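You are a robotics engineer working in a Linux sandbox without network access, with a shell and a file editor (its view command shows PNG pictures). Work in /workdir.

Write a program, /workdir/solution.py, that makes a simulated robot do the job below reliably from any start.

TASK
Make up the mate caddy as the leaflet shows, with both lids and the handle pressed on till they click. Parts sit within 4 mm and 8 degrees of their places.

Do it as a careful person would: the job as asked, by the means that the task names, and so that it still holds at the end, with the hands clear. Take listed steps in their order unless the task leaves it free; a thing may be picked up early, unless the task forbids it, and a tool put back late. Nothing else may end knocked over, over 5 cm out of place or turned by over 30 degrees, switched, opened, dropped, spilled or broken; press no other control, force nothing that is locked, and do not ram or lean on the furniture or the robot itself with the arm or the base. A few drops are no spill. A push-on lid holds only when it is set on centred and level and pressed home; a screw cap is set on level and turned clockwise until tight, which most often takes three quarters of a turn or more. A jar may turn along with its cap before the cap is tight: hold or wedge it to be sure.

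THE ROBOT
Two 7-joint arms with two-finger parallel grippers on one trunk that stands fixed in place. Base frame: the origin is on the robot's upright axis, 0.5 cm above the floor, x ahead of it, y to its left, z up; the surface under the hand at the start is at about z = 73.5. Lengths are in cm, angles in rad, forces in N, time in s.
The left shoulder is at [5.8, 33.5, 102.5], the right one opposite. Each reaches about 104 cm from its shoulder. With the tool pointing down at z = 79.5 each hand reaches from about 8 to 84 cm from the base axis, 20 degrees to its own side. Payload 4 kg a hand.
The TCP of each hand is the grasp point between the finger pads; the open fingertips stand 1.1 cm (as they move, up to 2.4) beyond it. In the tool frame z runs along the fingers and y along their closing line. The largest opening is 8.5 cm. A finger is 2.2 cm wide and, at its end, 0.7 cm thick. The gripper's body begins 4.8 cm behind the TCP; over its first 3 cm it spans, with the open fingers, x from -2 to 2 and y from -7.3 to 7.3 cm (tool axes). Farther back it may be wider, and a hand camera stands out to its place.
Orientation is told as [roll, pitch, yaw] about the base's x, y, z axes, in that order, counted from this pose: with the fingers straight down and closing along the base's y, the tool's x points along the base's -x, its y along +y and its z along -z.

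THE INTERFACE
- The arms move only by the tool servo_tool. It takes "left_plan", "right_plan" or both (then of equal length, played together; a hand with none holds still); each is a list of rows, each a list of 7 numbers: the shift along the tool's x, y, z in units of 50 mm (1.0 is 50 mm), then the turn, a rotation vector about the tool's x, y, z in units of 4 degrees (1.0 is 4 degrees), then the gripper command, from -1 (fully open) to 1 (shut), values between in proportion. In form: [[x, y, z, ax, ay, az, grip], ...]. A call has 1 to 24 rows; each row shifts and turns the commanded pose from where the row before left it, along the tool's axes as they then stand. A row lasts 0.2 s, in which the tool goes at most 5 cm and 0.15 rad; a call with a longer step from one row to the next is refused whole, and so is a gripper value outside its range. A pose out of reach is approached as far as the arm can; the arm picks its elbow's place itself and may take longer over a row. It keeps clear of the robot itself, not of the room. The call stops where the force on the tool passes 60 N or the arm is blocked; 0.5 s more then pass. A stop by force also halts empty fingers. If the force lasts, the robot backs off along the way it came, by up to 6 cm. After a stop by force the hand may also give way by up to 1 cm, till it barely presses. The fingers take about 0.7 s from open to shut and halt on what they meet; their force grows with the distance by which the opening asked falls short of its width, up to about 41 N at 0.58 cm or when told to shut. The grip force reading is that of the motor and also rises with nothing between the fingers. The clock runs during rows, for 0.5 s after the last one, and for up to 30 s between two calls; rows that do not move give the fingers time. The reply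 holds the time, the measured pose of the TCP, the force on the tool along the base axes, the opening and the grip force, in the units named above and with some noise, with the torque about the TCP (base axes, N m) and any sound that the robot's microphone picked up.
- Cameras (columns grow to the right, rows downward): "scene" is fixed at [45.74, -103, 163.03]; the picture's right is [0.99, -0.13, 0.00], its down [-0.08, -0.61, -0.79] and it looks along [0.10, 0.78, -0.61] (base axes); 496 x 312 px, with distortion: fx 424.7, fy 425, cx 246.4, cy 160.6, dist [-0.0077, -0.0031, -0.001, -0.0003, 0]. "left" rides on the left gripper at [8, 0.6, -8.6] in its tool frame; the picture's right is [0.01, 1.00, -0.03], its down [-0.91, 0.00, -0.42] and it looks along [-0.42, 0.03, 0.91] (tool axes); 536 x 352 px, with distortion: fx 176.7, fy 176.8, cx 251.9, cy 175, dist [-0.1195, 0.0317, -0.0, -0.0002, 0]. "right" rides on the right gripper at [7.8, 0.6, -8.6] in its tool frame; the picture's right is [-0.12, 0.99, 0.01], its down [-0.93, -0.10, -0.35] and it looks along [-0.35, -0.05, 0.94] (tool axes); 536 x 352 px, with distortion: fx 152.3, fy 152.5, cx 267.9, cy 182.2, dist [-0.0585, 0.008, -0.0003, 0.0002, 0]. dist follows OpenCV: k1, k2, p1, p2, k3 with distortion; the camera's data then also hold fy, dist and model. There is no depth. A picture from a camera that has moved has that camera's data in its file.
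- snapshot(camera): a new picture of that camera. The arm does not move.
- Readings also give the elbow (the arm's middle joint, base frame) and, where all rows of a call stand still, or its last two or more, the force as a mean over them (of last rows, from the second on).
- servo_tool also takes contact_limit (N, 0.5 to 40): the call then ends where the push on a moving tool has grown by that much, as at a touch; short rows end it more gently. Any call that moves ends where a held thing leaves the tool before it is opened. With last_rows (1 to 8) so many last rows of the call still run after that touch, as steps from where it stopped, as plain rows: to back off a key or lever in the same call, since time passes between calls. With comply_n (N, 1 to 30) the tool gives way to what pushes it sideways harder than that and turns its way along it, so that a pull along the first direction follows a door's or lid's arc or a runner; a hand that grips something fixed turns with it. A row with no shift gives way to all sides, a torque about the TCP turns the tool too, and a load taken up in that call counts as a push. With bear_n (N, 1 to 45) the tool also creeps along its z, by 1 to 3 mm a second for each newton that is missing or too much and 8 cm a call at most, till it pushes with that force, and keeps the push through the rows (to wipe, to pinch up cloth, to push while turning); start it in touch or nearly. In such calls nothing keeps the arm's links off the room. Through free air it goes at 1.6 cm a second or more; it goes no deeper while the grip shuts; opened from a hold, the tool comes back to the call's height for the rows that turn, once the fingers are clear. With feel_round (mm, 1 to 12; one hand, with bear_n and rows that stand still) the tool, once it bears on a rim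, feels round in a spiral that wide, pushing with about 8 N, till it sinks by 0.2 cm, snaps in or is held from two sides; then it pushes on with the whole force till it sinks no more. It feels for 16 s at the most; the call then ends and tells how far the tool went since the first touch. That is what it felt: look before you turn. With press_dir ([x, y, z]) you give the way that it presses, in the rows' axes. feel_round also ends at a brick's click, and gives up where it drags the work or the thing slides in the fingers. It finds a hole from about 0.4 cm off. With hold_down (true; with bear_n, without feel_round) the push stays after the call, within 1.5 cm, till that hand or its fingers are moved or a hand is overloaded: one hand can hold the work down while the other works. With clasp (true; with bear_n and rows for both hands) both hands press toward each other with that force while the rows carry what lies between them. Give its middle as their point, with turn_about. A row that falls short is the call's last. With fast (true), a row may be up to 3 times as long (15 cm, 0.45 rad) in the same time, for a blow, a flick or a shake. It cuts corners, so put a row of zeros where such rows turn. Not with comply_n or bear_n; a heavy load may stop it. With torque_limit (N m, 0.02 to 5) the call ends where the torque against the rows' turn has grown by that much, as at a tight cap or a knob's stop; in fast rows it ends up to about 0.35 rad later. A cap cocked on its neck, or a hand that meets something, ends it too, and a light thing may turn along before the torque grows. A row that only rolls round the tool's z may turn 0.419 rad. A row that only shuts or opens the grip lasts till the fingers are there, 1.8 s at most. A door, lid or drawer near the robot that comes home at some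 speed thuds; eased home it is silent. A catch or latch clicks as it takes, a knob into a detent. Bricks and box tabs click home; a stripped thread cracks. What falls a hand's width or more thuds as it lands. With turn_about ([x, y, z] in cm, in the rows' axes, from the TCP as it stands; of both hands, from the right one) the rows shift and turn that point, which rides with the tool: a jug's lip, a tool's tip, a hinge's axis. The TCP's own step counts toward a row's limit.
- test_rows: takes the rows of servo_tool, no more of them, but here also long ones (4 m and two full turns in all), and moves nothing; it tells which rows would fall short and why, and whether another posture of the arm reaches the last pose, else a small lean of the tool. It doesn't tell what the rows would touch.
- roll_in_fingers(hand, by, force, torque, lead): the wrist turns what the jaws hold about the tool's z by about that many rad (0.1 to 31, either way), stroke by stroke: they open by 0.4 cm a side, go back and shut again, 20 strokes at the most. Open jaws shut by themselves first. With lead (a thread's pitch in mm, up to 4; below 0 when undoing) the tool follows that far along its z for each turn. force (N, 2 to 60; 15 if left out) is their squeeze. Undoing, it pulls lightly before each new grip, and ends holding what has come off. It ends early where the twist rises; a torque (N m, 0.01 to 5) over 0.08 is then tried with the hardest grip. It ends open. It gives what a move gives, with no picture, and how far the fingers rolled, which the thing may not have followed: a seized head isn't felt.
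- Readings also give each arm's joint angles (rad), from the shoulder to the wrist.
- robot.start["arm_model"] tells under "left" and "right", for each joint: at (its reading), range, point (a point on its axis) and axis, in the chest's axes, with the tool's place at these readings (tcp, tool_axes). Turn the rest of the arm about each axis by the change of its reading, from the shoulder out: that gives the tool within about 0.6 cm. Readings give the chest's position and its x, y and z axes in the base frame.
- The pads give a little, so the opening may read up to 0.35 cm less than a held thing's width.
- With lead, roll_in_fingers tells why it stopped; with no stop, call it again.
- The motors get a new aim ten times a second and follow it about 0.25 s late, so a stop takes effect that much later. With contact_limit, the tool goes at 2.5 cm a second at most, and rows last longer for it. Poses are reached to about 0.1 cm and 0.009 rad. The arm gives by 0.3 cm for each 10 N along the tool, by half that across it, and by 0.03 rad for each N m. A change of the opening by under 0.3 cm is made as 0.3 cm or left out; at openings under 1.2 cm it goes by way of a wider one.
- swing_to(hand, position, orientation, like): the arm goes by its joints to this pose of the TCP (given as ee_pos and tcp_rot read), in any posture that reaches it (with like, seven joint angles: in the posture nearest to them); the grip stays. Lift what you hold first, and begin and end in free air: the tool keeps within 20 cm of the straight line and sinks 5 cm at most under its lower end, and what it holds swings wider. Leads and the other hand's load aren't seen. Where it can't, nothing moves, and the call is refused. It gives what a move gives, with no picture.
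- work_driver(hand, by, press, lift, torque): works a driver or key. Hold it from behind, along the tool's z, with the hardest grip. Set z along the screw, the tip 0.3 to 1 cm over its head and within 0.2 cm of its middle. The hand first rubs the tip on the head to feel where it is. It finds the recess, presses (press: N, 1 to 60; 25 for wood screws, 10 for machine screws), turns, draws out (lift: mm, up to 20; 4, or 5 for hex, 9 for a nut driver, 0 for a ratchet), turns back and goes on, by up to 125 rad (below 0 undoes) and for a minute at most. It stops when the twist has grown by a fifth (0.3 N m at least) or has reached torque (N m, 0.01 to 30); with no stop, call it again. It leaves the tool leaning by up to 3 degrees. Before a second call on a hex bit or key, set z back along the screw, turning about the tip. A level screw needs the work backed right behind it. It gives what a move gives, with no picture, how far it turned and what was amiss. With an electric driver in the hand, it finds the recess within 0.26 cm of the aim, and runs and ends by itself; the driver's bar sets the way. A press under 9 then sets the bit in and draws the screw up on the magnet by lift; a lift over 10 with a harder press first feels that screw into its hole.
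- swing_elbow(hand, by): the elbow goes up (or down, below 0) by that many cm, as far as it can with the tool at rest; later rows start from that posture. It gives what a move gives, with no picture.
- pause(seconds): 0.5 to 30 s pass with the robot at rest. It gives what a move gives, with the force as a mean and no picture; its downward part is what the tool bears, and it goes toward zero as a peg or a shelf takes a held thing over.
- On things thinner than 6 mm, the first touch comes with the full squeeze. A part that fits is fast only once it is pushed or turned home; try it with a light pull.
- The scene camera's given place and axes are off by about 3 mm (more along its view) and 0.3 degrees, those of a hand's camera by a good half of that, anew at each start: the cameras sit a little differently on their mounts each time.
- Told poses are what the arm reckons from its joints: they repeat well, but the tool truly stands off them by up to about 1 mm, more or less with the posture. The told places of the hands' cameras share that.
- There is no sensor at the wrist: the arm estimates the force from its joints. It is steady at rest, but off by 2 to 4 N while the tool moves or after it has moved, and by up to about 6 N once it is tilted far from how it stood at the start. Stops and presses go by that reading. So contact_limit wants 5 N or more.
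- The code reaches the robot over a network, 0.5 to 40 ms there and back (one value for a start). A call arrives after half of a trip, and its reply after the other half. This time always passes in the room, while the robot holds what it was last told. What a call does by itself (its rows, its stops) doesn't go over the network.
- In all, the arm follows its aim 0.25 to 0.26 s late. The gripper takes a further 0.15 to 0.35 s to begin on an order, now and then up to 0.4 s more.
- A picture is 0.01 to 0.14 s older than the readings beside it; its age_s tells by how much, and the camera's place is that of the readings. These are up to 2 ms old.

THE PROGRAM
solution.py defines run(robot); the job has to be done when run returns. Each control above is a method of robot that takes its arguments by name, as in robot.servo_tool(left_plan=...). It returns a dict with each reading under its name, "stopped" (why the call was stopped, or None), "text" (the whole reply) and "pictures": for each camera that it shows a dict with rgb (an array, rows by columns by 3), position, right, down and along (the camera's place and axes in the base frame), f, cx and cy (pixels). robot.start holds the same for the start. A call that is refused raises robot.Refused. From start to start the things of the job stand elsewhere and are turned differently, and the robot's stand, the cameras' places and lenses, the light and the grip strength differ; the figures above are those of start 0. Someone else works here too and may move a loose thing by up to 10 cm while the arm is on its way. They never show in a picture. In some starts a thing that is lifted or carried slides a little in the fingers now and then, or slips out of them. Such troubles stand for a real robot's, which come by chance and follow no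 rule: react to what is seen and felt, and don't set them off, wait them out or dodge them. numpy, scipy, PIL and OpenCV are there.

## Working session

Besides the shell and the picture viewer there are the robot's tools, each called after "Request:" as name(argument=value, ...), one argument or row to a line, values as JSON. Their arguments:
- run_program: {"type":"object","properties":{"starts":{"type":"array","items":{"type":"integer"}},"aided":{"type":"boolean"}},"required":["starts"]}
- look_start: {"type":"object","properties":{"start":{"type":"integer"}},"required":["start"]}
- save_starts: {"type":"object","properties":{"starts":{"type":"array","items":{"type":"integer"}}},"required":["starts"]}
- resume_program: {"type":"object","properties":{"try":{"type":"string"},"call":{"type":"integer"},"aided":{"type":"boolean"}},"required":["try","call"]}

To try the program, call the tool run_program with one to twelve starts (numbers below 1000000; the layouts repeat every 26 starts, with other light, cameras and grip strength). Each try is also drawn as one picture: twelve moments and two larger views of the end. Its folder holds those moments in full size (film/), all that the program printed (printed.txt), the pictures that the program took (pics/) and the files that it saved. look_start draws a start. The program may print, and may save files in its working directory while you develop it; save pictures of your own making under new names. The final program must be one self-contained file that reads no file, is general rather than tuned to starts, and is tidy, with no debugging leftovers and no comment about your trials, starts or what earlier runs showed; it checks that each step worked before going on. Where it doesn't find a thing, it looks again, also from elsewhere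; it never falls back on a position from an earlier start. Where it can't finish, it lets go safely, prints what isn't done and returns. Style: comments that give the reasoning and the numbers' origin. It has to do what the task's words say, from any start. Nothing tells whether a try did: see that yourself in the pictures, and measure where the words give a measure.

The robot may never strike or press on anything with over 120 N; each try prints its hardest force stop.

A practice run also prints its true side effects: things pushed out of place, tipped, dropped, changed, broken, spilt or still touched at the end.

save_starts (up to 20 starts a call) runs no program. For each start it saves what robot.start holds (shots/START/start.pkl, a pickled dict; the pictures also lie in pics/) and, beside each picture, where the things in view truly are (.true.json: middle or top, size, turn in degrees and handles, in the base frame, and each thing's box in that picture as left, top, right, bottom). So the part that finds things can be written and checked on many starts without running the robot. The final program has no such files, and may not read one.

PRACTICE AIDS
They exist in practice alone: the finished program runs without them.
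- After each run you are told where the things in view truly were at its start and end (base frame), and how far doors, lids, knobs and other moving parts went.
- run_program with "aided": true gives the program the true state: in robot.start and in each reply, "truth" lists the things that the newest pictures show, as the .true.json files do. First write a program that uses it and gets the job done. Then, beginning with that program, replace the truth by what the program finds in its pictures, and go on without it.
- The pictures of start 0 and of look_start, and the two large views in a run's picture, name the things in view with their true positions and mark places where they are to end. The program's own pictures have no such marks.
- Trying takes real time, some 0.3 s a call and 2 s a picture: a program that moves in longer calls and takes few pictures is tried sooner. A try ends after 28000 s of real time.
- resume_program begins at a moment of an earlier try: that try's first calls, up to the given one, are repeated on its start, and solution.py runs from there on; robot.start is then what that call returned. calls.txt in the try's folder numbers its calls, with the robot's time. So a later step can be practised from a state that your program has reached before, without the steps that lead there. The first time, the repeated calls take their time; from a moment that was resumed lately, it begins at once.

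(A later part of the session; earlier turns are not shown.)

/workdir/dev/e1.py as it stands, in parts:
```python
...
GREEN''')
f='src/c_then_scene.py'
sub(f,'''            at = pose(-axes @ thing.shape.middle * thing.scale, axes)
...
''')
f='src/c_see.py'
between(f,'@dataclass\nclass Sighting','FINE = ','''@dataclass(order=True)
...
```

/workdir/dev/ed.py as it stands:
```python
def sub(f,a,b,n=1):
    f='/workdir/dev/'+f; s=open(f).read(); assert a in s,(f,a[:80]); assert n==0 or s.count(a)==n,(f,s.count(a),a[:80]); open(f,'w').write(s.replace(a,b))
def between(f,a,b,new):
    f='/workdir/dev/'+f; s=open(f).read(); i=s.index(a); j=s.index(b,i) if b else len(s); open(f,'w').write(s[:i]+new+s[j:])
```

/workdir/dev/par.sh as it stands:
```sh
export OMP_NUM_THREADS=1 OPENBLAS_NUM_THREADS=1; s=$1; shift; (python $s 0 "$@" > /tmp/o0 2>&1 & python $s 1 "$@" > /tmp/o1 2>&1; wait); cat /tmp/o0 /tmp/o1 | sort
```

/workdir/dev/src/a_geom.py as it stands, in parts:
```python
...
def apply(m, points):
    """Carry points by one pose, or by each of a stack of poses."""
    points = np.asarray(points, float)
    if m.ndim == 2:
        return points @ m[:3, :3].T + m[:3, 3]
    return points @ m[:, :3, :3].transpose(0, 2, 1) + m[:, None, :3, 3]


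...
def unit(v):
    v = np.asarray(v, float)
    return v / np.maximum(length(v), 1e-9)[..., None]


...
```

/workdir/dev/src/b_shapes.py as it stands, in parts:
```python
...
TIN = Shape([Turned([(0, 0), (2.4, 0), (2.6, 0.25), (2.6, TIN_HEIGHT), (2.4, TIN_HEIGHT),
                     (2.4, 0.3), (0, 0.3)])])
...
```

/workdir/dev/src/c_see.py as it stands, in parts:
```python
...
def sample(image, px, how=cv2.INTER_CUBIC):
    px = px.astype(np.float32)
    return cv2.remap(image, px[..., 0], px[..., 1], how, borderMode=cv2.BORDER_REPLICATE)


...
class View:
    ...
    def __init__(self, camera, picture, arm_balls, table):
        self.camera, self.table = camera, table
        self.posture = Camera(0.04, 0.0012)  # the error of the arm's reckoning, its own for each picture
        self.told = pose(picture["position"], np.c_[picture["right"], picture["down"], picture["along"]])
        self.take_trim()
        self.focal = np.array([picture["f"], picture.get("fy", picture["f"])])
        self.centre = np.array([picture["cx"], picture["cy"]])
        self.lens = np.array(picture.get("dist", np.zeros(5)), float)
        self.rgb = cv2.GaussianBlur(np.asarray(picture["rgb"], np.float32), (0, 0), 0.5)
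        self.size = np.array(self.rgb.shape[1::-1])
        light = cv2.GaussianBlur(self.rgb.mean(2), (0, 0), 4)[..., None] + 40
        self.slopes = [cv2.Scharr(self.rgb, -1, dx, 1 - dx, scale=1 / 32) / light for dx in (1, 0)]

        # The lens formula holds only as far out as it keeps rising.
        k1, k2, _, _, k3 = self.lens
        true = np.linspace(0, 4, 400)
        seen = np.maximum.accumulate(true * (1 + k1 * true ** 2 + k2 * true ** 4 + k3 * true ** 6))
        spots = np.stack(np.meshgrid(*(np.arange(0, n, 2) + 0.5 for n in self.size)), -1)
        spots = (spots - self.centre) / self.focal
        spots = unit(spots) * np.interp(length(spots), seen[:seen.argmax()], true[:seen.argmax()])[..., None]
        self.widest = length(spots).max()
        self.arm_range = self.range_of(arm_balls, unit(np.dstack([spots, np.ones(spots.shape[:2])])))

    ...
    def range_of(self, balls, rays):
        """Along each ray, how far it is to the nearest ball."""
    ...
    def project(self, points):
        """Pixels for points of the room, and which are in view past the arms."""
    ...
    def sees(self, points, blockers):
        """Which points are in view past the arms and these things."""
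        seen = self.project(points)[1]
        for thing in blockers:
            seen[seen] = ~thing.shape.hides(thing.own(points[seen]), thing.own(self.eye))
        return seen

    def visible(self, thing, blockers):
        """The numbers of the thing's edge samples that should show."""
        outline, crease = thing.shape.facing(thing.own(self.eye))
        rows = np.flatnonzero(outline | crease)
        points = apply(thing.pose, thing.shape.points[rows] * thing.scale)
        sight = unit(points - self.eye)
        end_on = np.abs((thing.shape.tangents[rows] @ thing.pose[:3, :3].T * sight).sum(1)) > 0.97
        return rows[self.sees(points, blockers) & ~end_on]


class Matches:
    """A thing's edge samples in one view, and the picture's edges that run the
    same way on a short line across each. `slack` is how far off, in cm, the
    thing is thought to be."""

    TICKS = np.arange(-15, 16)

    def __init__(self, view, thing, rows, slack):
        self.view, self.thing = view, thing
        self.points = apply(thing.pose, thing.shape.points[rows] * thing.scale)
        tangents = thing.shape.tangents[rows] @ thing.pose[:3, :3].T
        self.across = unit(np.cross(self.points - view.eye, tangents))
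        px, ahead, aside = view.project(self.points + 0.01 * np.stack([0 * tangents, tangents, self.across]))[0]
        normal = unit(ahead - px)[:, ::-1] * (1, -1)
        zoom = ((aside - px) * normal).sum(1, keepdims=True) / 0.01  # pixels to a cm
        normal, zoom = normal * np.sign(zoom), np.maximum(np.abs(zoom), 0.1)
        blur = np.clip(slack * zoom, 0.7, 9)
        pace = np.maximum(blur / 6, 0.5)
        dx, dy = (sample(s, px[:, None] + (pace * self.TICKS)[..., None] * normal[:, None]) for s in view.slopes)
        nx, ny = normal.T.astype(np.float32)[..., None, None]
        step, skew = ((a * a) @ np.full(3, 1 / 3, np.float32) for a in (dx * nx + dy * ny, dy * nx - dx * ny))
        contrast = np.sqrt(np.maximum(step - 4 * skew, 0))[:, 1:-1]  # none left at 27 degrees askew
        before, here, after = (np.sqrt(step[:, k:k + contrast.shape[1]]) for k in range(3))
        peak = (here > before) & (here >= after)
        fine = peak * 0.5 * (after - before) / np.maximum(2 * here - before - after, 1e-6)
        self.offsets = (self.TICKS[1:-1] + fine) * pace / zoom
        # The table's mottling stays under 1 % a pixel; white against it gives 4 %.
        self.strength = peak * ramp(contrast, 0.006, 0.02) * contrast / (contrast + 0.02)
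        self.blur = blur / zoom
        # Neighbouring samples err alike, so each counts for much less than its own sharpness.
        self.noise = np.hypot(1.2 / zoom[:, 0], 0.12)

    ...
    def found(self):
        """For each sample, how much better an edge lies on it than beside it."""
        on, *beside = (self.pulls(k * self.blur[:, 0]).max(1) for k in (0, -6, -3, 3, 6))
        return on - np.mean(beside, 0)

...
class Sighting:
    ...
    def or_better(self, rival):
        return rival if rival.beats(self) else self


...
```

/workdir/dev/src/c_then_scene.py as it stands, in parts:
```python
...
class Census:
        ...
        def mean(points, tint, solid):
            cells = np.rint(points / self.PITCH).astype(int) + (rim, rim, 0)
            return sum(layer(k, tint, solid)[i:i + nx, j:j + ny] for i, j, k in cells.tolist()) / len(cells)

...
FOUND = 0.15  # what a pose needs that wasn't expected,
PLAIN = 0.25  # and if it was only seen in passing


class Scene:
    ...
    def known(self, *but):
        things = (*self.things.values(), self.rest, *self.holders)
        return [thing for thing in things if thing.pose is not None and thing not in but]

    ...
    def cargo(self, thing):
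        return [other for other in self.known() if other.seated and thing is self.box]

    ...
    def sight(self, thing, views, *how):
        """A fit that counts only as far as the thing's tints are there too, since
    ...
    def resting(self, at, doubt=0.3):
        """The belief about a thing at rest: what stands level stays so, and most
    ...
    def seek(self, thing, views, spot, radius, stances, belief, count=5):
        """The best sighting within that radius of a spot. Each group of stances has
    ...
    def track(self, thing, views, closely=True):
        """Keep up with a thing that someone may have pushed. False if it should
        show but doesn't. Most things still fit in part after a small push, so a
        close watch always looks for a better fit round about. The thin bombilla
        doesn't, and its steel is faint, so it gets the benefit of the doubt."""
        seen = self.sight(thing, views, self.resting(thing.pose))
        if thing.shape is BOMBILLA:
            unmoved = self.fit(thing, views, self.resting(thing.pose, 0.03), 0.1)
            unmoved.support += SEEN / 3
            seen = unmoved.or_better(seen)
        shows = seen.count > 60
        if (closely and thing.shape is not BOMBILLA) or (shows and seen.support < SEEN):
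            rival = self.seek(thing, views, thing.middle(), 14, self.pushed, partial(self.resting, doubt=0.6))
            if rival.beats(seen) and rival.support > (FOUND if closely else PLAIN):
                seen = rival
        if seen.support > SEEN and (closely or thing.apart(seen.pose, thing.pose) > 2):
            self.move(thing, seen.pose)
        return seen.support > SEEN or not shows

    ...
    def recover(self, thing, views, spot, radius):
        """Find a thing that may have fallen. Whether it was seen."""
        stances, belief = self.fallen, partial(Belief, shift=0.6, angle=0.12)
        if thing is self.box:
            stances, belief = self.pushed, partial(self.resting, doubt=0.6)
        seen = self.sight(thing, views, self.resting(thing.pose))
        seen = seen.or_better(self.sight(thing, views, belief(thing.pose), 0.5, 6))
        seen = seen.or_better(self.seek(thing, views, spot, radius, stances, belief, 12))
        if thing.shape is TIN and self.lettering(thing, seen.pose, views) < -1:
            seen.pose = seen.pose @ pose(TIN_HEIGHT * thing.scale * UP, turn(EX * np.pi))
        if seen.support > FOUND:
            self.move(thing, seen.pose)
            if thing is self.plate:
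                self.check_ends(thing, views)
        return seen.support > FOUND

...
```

View /tmp/a.png

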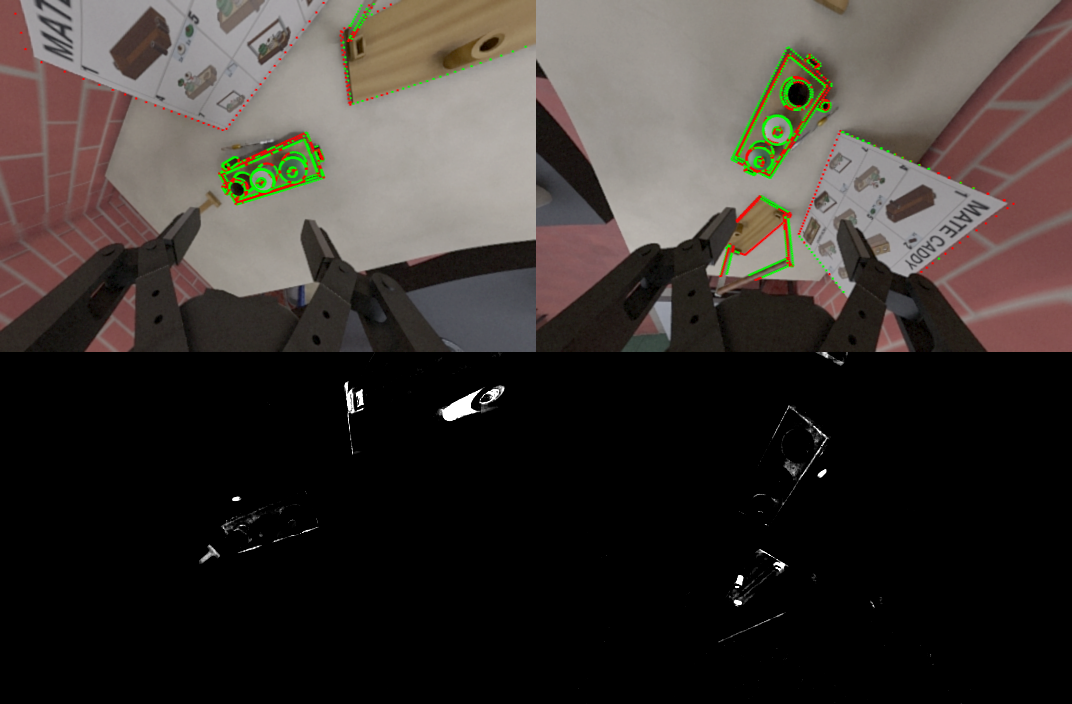

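```bash
cd /workdir/dev && python - <<'E'
from ed import *
f='src/c_see.py'
sub(f,'''        self.arm_range = self.range_of(''','''        self.claimed = np.zeros(self.rgb.shape[:2], np.uint8)  # the pixels whose edges are accounted for
        self.arm_range = self.range_of(''')
sub(f,'''        return rows[self.sees(points, blockers) & ~end_on]
''','''        return rows[self.sees(points, blockers) & ~end_on]

    def less(self, things):
        """The same view, with the edges of these things accounted for."""
        view = copy.copy(self)
        view.claimed = np.zeros_like(self.claimed)
        for thing in things:
            rows = self.visible(thing, things)
            dashes = thing.shape.points[rows, None] + thing.shape.tangents[rows, None] * [[-0.3], [0.3]]
            px = self.project(apply(thing.pose, dashes * thing.scale))[0]
            cv2.polylines(view.claimed, list(np.rint(px).astype(np.int32)), False, 1, 2)
        return view
''')
sub(f,'''        normal = unit(ahead - px)''','''        self.claimed = sample(view.claimed, px[None], cv2.INTER_NEAREST)[0] > 0
        normal = unit(ahead - px)''')
sub(f,'''        """For each sample, how much better an edge lies on it than beside it."""''','''        """For each sample, how much better a new edge lies on it than beside it."""''')
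sub(f,'return on - np.mean(beside, 0)','return (on - np.mean(beside, 0)) * np.where(self.claimed, 0.3, 1)')
f='src/c_then_scene.py'
between(f,'        seen = self.sight(thing, views, self.resting(thing.pose))\n        seen = seen.or_b','        if thing.shape is TIN and','''        fresh = [view.less(self.known(thing, self.rest, *self.cargo(thing))) for view in views]
        seen = self.sight(thing, fresh, self.resting(thing.pose))
        seen = seen.or_better(self.sight(thing, fresh, belief(thing.pose), 0.5, 6))
        for reach in (10, radius):  # most likely it lies close by
            seen = seen.or_better(self.seek(thing, fresh, spot, reach, stances, belief, 9))
''')
E
time sh par.sh t18.py 019 020 021 022 023 024
```

```text
019_start8 29 well plate True true 0.37 x34 near 0.22 far 0.28 err 0.13 lean 0/0 cpu 29 
020_start12 141 yerba tin lid True true 0.41 x4 near 0.17 far 0.10 err 0.10 lean 1/0 cpu 4 
020_start12 43 yerba tin True true 0.45 x8 near 0.24 far 0.08 err 0.30 lean 87/90 cpu 6 
021_start14 29 well plate True true 0.52 x49 near 0.33 far 0.30 err 0.07 lean 20/20 cpu 37 
021_start14 55 yerba tin True true 0.53 x11 near 0.12 far 0.07 err 0.06 lean 91/90 cpu 3 
021_start14 81 sugar tin True true 0.35 x4 near 0.19 far 0.13 err 0.21 lean 88/90 cpu 10 
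021_start15 159 caddy handle True true 0.43 x17 near 0.29 far 0.19 err 0.12 lean 110/110 cpu 32 
021_start15 43 yerba tin True true 0.55 x8 near 0.11 far 0.01 err 0.19 lean 1/0 cpu 4 
021_start15 97 sugar tin lid True true 0.43 x21 near 0.14 far 0.05 err 0.07 lean 1/0 cpu 14 
021_start18 121 sugar tin lid True true 0.55 x4 near 0.27 far 0.09 err 0.13 lean 0/0 cpu 14 
021_start18 147 mate gourd True true 0.54 x7 near 0.25 far 0.09 err 0.10 lean 96/95 cpu 8 
021_start18 41 well plate True true 0.46 x27 near 0.13 far 0.27 err 0.09 lean 45/45 cpu 37 
021_start18 67 yerba tin True true 0.29 x11 near 0.30 far 0.08 err 0.11 lean 53/53 cpu 10 
021_start19 43 yerba tin True true 0.52 x9 near 0.22 far 0.14 err 0.09 lean 90/90 cpu 4 
021_start19 73 sugar tin True true 0.30 x10 near 0.15 far 0.08 err 0.15 lean 87/90 cpu 9 
021_start20 115 sugar tin lid True true 0.21 x3 near 0.22 far 0.11 err 0.12 lean 140/140 cpu 16 
021_start20 49 yerba tin True true 0.51 x12 near 0.14 far 0.13 err 0.09 lean 88/90 cpu 4 
021_start21 138 bombilla True true 0.24 x15 near 0.18 far 0.21 err 0.15 lean 70/70 cpu 39 
021_start21 28 well plate True true 0.49 x42 near 0.30 far 0.28 err 0.08 lean 6/7 cpu 46 
021_start21 96 sugar tin lid True true 0.58 x4 near 0.25 far 0.24 err 0.14 lean 0/0 cpu 12 
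021_start22 119 sugar tin lid True true 0.50 x4 near 0.13 far 0.13 err 0.10 lean 1/0 cpu 15 
021_start22 181 bombilla True true 0.33 x3 near 0.31 far 0.22 err 0.49 lean 87/90 cpu 40 BAD
021_start22 57 sugar tin True true 0.31 x5 near 0.11 far 0.11 err 0.08 lean 88/90 cpu 11 
021_start23 39 well plate True true 0.35 x81 near 0.22 far 0.19 err 0.08 lean 12/12 cpu 39 
021_start23 49 well plate True true 0.34 x45 near 0.24 far 0.22 err 0.06 lean 12/12 cpu 41 
021_start23 89 sugar tin True true 0.25 x3 near 0.20 far 0.19 err 0.15 lean 87/90 cpu 10 
021_start24 29 well plate True true 0.42 x75 near 0.28 far 0.23 err 0.12 lean 1/0 cpu 40 
021_start24 69 sugar tin True true 0.30 x9 near 0.11 far 0.13 err 0.28 lean 90/90 cpu 8 
021_start25 29 well plate True true 0.39 x44 near 0.19 far 0.22 err 0.09 lean 46/46 cpu 35 
021_start26 103 sugar tin lid True true 0.33 x26 near 0.18 far 0.10 err 0.14 lean 49/49 cpu 17 
021_start26 49 yerba tin True true 0.44 x8 near 0.14 far 0.01 err 0.20 lean 2/0 cpu 3 
022_start22 165 bombilla True true 0.33 x20 near 0.24 far 0.15 err 0.09 lean 1/0 cpu 32 
023_start23 27 well plate True true 0.55 x56 near 0.36 far 0.31 err 0.13 lean 6/6 cpu 31 
023_start23 77 sugar tin True true 0.34 x6 near 0.19 far 0.09 err 0.09 lean 2/0 cpu 8 
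023_start41 36 well plate True true 0.44 x79 near 0.29 far 0.29 err 0.11 lean 6/6 cpu 34 
024_start23 61 sugar tin True true 0.31 x8 near 0.14 far 0.10 err 0.20 lean 89/90 cpu 9 
024_start41 27 well plate True true 0.45 x50 near 0.29 far 0.27 err 0.08 lean 6/6 cpu 33 
024_start50 131 caddy handle True true 0.38 x11 near 0.26 far 0.21 err 0.02 lean 100/99 cpu 34 
024_start51 97 mate gourd True true 0.49 x8 near 0.32 far 0.08 err 0.08 lean 0/0 cpu 4 
024_start53 85 sugar tin lid True true 0.58 x4 near 0.26 far 0.12 err 0.25 lean 0/0 cpu 11 
024_start55 103 sugar tin lid True true 0.44 x4 near 0.09 far 0.16 err 0.09 lean 1/0 cpu 13 
024_start55 31 well plate True true 0.44 x47 near 0.28 far 0.26 err 0.04 lean 0/0 cpu 38 
024_start56 65 sugar tin True true 0.25 x16 near 0.17 far 0.12 err 0.14 lean 89/90 cpu 10 
real	7m51.801s
user	14m14.605s
sys	0m1.818s
```

```bash
cd /workdir/dev && python - <<'E'
from ed import *
f='src/c_then_scene.py'
sub(f,'''        for reach in (10, radius):  # most likely it lies close by
            seen = seen.or_better(self.seek(thing, fresh, spot, reach, stances, belief, 9))
''','''        for reach in (10, radius):  # most likely it lies close by
            seen = seen.or_better(self.seek(thing, fresh, spot, reach, stances, belief, 9))
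            if seen.support > SURE:
                break
''')
sub(f,'''PLAIN = 0.25  # and if it was only seen in passing
''','''PLAIN = 0.25  # and if it was only seen in passing
SURE = 0.37  # more than a pose gets that fits only in part
''')
E
for d in ../runs/02[034]_*; do echo -n "${d:8} "; grep -E "RESULT bombilla|== take caddy" $d/printed.txt | sed -E 's/RESULT bombilla (True|False) seen/s/; s/== take.*/H/; s/ +/ /g' | tr '\n' ';' ; echo; done | grep true | cut -c1-330
```

```text
020_start0 s [ 0.14 -0.04 0.06] 0.3 true [0.02 0.07 0.01] 0;H;s [0.19 0.04 0.08] 0.7 true [ 0.05 -0.02 0.01] 0;
020_start1 s [ 0.01 -0.07 0.13] 0.5 true [0. 0.02 0. ] 0;H;s [0.05 0.13 0.12] 1.5 true [-0.08 -0.04 0. ] 0;
020_start10 s [0. 0.03 0.01] 0.4 true [ 0.01 0.12 -0.03] 0;H;s [ 0.06 -0.03 0.01] 0.5 true [ 0.01 0.02 -0.03] 0;
020_start11 s [ 0.29 -0.11 0.09] 2.4 true [ 0.34 -0.06 -0.07] 3;H;s [ 0.44 -0.12 0.08] 1.5 true [ 0.25 -0.03 -0.07] 3;
020_start2 s [-0.05 -0.09 -0.01] 0.8 true [-0.08 -0.06 -0. ] 0;H;s [-0.05 -0.11 -0.01] 0.2 true [-0.11 0.03 -0. ] 0;
020_start3 s [-0.08 -0.11 0.12] 1.0 true [0.02 0.1 0.03] 0;H;s [-0. 0.03 0.12] 0.4 true [-0.04 0.03 0.03] 0;
020_start4 s [ 0.05 -0.03 0.1 ] 0.5 true [ 0.13 -0.03 0.03] 0;H;s [ 0.17 -0.07 0.1 ] 0.4 true [ 0.13 -0.03 0.03] 0;
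020_start5 s [-0.07 -0.03 0.02] 0.2 true [-0.09 -0.04 0.05] 0;s [-0.04 -0.08 0.03] 1.2 true [-0.09 -0.04 0.05] 0;H;s [-0.1 0.05 0.04] 0.3 true [-0.11 0.07 0.05] 0;
020_start6 s [-0.1 0.03 0.16] 1.4 true [-0.3 0.14 -0.02] 3;H;s [-0.08 0.15 0.04] 4.3 true [-0.2 0.13 -0.02] 3;
020_start7 s [0.05 0.08 0.18] 0.6 true [-0.02 -0.05 -0.03] 0;H;s [0.05 0.04 0.16] 0.2 true [ 0.04 0.09 -0.03] 0;
020_start9 s [-0.31 -0.35 -0.43] 1.3 true [-0.29 -0.19 -0.08] 4;s [-0.28 -0.38 0.11] 3.2 true [-0.29 -0.19 -0.08] 4;s [ 0.01 -0.04 0.22] 0.9 true [-0.05 -0.04 -0.08] 0;H;s [-0. 0.04 0.18] 0.6 true [-0.07 0.06 -0.08] 0;
023_start13 s [ 0.06 -0.06 -0. ] 1.4 true [ 0.1 -0.03 0.03] 0;H;s [0.06 0.03 0.01] 0.2 true [ 0.1 -0.03 0.03] 0;
023_start25 s [ 0.13 -0.04 -0.02] 0.8 true [ 0.04 -0.02 0.06] 0;H;s [ 0.11 0. -0.02] 0.6 true [ 0.04 -0.02 0.06] 0;
023_start42 s [ 0.2 -0.14 0.04] 0.9 true [ 0.06 -0. -0.03] 0;H;s [0.27 0.01 0.04] 0.5 true [ 0.13 0.07 -0.03] 0;
023_start43 s [ 0.01 0.07 -0. ] 0.4 true [-0.09 0.04 -0.02] 0;H;s [-0.03 0.07 0.01] 1.1 true [-0.1 -0.06 -0.02] 0;
023_start44 s [-0.04 -0.09 -0.05] 0.9 true [ 0.06 0.13 -0. ] 0;H;s [ 0.05 -0.02 -0.04] 0.7 true [-0.04 -0.03 -0. ] 0;
023_start45 s [-0.04 0.06 0.02] 0.7 true [-0.13 0.05 -0.02] 0;H;s [-0.03 -0.01 0.03] 1.1 true [-0.13 0.05 -0.02] 0;
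023_start47 s [ 0.12 0.08 -0.01] 0.2 true [ 0.2 0.03 -0.02] 0;H;s [ 0.06 -0.02 -0.01] 0.2 true [ 0.11 0.02 -0.02] 0;
023_start7 s [-0.02 -0.09 0.11] 0.3 true [-0.01 0.07 -0.03] 0;H;s [-0.01 -0.04 0.11] 0.5 true [ 0.08 0.11 -0.03] 0;
024_start40 s [-0.01 0.09 -0. ] 0.9 true [-0.14 -0.02 -0.03] 0;H;s [-0.13 0.05 0.01] 0.4 true [-0.09 0.07 -0.03] 0;
024_start41 s [-0.05 0.01 -0.02] 0.3 true [-0.22 0.02 -0.09] 0;H;s [ 0. -0.04 -0. ] 0.5 true [-0.11 -0.07 -0.09] 0;
024_start46 s [-0.05 -0.01 0.02] 0.5 true [-0.09 -0.06 -0.07] 0;H;s [-0.15 -0.07 0.02] 1.3 true [-0.1 0.04 -0.07] 0;
024_start48 s [-0.21 0.13 0.09] 3.1 true [-0.23 0.24 -0.05] 3;s [ 0.29 -0.23 -0.03] 2.3 true [ 0.23 -0.2 -0.05] 3;s [-0.28 0.13 -0.02] 3.4 true [-0.32 0.19 -0.05] 3;s [-0.04 -0.13 0.09] 0.8 true [-0.13 -0.16 -0.05] 0;H;s [ 0.03 -0.12 0.1 ] 0.3 true [ 0.04 0.03 -0.05] 0;
024_start49 s [ 0.05 0.04 -0.06] 0.4 true [0.02 0.03 0.05] 0;H;s [ 0.02 0.04 -0.06] 0.3 true [-0. 0.13 0.05] 0;
024_start50 s [-0.13 0.17 -0.02] 1.8 true [-0.14 0.29 0.07] 2;H;H;s [ 0.04 0.42 -0.03] 3.0 true [0.04 0.51 0.07] 4;
024_start51 s [ 0.03 -0.03 0.04] 0.9 true [0.04 0.08 0.06] 0;H;s [ 0. -0.08 0.02] 0.6 true [-0.05 -0.07 0.06] 0;
024_start53 s [0. 0.05 0.03] 0.2 true [-0.08 -0.04 0. ] 0;H;s [-0.04 -0.01 0.04] 0.2 true [-0.08 -0.04 0. ] 0;
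024_start54 s [ 0.09 0.06 -0.09] 0.4 true [ 0.06 0.19 -0. ] 0;H;s [ 0.05 -0.01 -0.08] 0.7 true [-0.04 0.16 -0. ] 0;
024_start55 s [ 0.19 0.14 -0.08] 0.3 true [0.1 0.04 0.03] 0;H;s [ 0.11 0.01 -0.07] 0.5 true [ 0.08 -0.03 0.03] 0;
024_start56 s [-0.45 0.16 1.16] 0.3 true [-5.27 6.63 -2.97] 91;
```

```bash
cd /workdir/dev && python - <<'E'
import re
for d,n in (('024_start48',2),('024_start50',1),('024_start49',1)):
    L=open(f'/workdir/runs/{d}/printed.txt').read().split('\n'); print(d)
    for k in [i for i,l in enumerate(L) if l.startswith('== insert bomb')][:n]:
        print(next(l for l in L[k::-1] if l.startswith('PLAN')))
        j=next(i for i in range(k,len(L)) if 'free' in L[i])
        for l in L[k:j][-10:]: print(re.sub(r' q \[.*?\]','',re.sub(' +',' ',l))[:135])
E
```

```text
024_start48
PLAN bombilla right [0.0, 0.35] lean 20 20 cost 1.42 final True  cpu 0.1
 track [113] mate caddy box: 0.32(863)/0.33 d 0.03 err [-0.01 0.12 0.12] lean 0.0/0 dyaw -0.2 cpu 1.3
 #324 447.3 servo_t r n=1 [78.58, -7.45, 92.07] F [-1.7, -1.2, 0.9] w 1.2 
 #325 450.8 servo_t r n=15 cont=8 [78.65, -7.43, 86.69] F [-2.9, -0.3, 3.7] w 1.2 
 #326 452.0 servo_t r n=1 [78.64, -7.42, 86.69] F [-2.8, -1.4, 3.6] w 1.2 
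 #327 453.5 servo_t r n=1 [78.6, -7.41, 86.39] F [-1.5, -0.6, 0.3] w 1.2 
 MOVED bombilla [79.2, -7.5, 82.2] 111.0 0 -> [78.8, -7.5, 82.2] 111.0 3
 #328 454.8 servo_t r n=1 [78.6, -7.41, 86.39] F [-1.5, -0.7, 0.4] w 1.52 
 #329 455.7 servo_t r n=1 [78.6, -7.41, 86.39] F [-1.5, -0.6, 0.4] w 2.25 
 #330 458.0 servo_t r n=9 [75.93, -7.55, 94.28] F [-0.6, -1.9, -1.2] w 2.2 
 #331 458.7 servo_t r n=1 [75.93, -7.56, 94.26] F [-0.8, -1.8, -1.2] w 2.25 
PLAN bombilla right [0.0, 0.35] lean 22 20 cost 1.38 final True  cpu 0.1
 track [131] mate caddy box: 0.34(725)/0.35 d 0.10 err [0.03 0.19 0.11] lean 0.0/0 dyaw -0.1 cpu 1.0
 #373 508.3 servo_t r n=1 [78.7, -7.49, 93.35] F [-2.0, -0.7, 0.5] w 1.15 
 #374 509.0 servo_t r n=1 [78.7, -7.49, 93.24] F [-1.5, -1.3, 1.8] w 1.15 
 #375 512.5 servo_t r n=15 cont=8 [78.83, -7.53, 88.14] F [-1.1, 0.2, 8.1] w 1.15 
 #376 514.1 servo_t r n=1 [78.81, -7.54, 88.14] F [-0.7, 0.8, 1.8] w 1.2 
 #377 515.5 servo_t r n=1 [78.81, -7.54, 88.13] F [-0.6, 0.9, 1.8] w 1.15 
 #378 516.7 servo_t r n=1 [78.81, -7.54, 88.13] F [-0.6, 0.5, 2.0] w 1.48 
 #379 517.8 servo_t r n=1 [78.81, -7.54, 88.14] F [-0.3, 0.6, 1.9] w 2.15 
 #380 520.0 servo_t r n=8 [76.32, -8.76, 95.1] F [-0.8, 0.3, -0.4] w 2.15 
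 #381 520.7 servo_t r n=1 [76.34, -8.74, 95.08] F [-0.6, 0.2, 0.1] w 2.15 
024_start50
PLAN bombilla right [0.0, 0.0] lean 0 0 cost 0.02 final True  cpu 0.2
 track [113] mate caddy box: 0.31(895)/0.32 d 0.02 err [-0.05 0.03 -0.01] lean 0.0/0 dyaw 0.4 cpu 1.2
 #333 473.9 servo_t r n=1 [51.09, -22.45, 90.22] F [0.2, -1.7, 1.9] w 1.2 
 #334 477.7 servo_t r n=15 cont=8 [51.14, -22.44, 85.02] F [0.7, -3.1, 1.9] w 1.2 stopped in row 15 (right hand): TOUCH
 #335 478.9 servo_t r n=1 [51.14, -22.44, 85.02] F [0.6, -3.1, 1.2] w 1.2 
 #336 480.6 servo_t r n=1 [51.14, -22.44, 85.02] F [0.7, -2.9, 1.4] w 1.2 
 #337 481.8 servo_t r n=1 [51.14, -22.44, 85.02] F [0.6, -3.2, 1.4] w 1.6 
 #338 482.8 servo_t r n=1 [51.14, -22.44, 85.02] F [0.6, -3.1, 1.2] w 2.2 
 MOVED bombilla [51.1, -22.4, 81.0] 93.0 0 -> [50.9, -22.2, 81.0] 94.0 2
 #339 485.1 servo_t r n=9 [51.13, -22.49, 93.04] F [0.2, -1.1, 1.9] w 2.2 
 #340 485.8 servo_t r n=1 [51.1, -22.49, 93.0] F [0.4, -1.1, 1.9] w 2.2 
024_start49
PLAN bombilla right [0.0, 0.0] lean 0 0 cost 0.01 final True  cpu 0.1
 load [123] bombilla: 0.30(157)/0.31 d 0.09 err [0. 0.1 0.1] lean 0.2/0 cpu 0.2
 track [123] mate caddy box: 0.38(705)/0.38 d 0.05 err [ 0.16 -0.04 0.1 ] lean 0.0/0 dyaw -0.5 cpu 0.9
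 #363 509.4 servo_t r n=1 [61.74, -15.0, 92.55] F [0.1, -0.3, -0.3] w 1.25 
 #364 513.5 servo_t r n=16 cont=8 [61.74, -14.92, 86.89] F [0.0, 0.5, 2.1] w 1.25 stopped in row 16 (right hand): TOUCH
 #365 514.7 servo_t r n=1 [61.74, -14.91, 86.89] F [0.3, 0.7, 1.7] w 1.25 
 #366 516.1 servo_t r n=1 [61.74, -14.92, 86.89] F [0.2, 0.8, 1.7] w 1.29 
 #367 517.3 servo_t r n=1 [61.75, -14.92, 86.89] F [0.3, 0.7, 1.7] w 1.6 
 #368 518.3 servo_t r n=1 [61.74, -14.91, 86.89] F [0.2, 0.8, 1.7] w 2.28 
 #369 520.5 servo_t r n=8 [61.68, -14.93, 94.9] F [-0.5, 0.4, 0.0] w 2.28 
 #370 521.3 servo_t r n=1 [61.68, -14.95, 94.86] F [-0.6, 0.5, 0.0] w 2.28 
```

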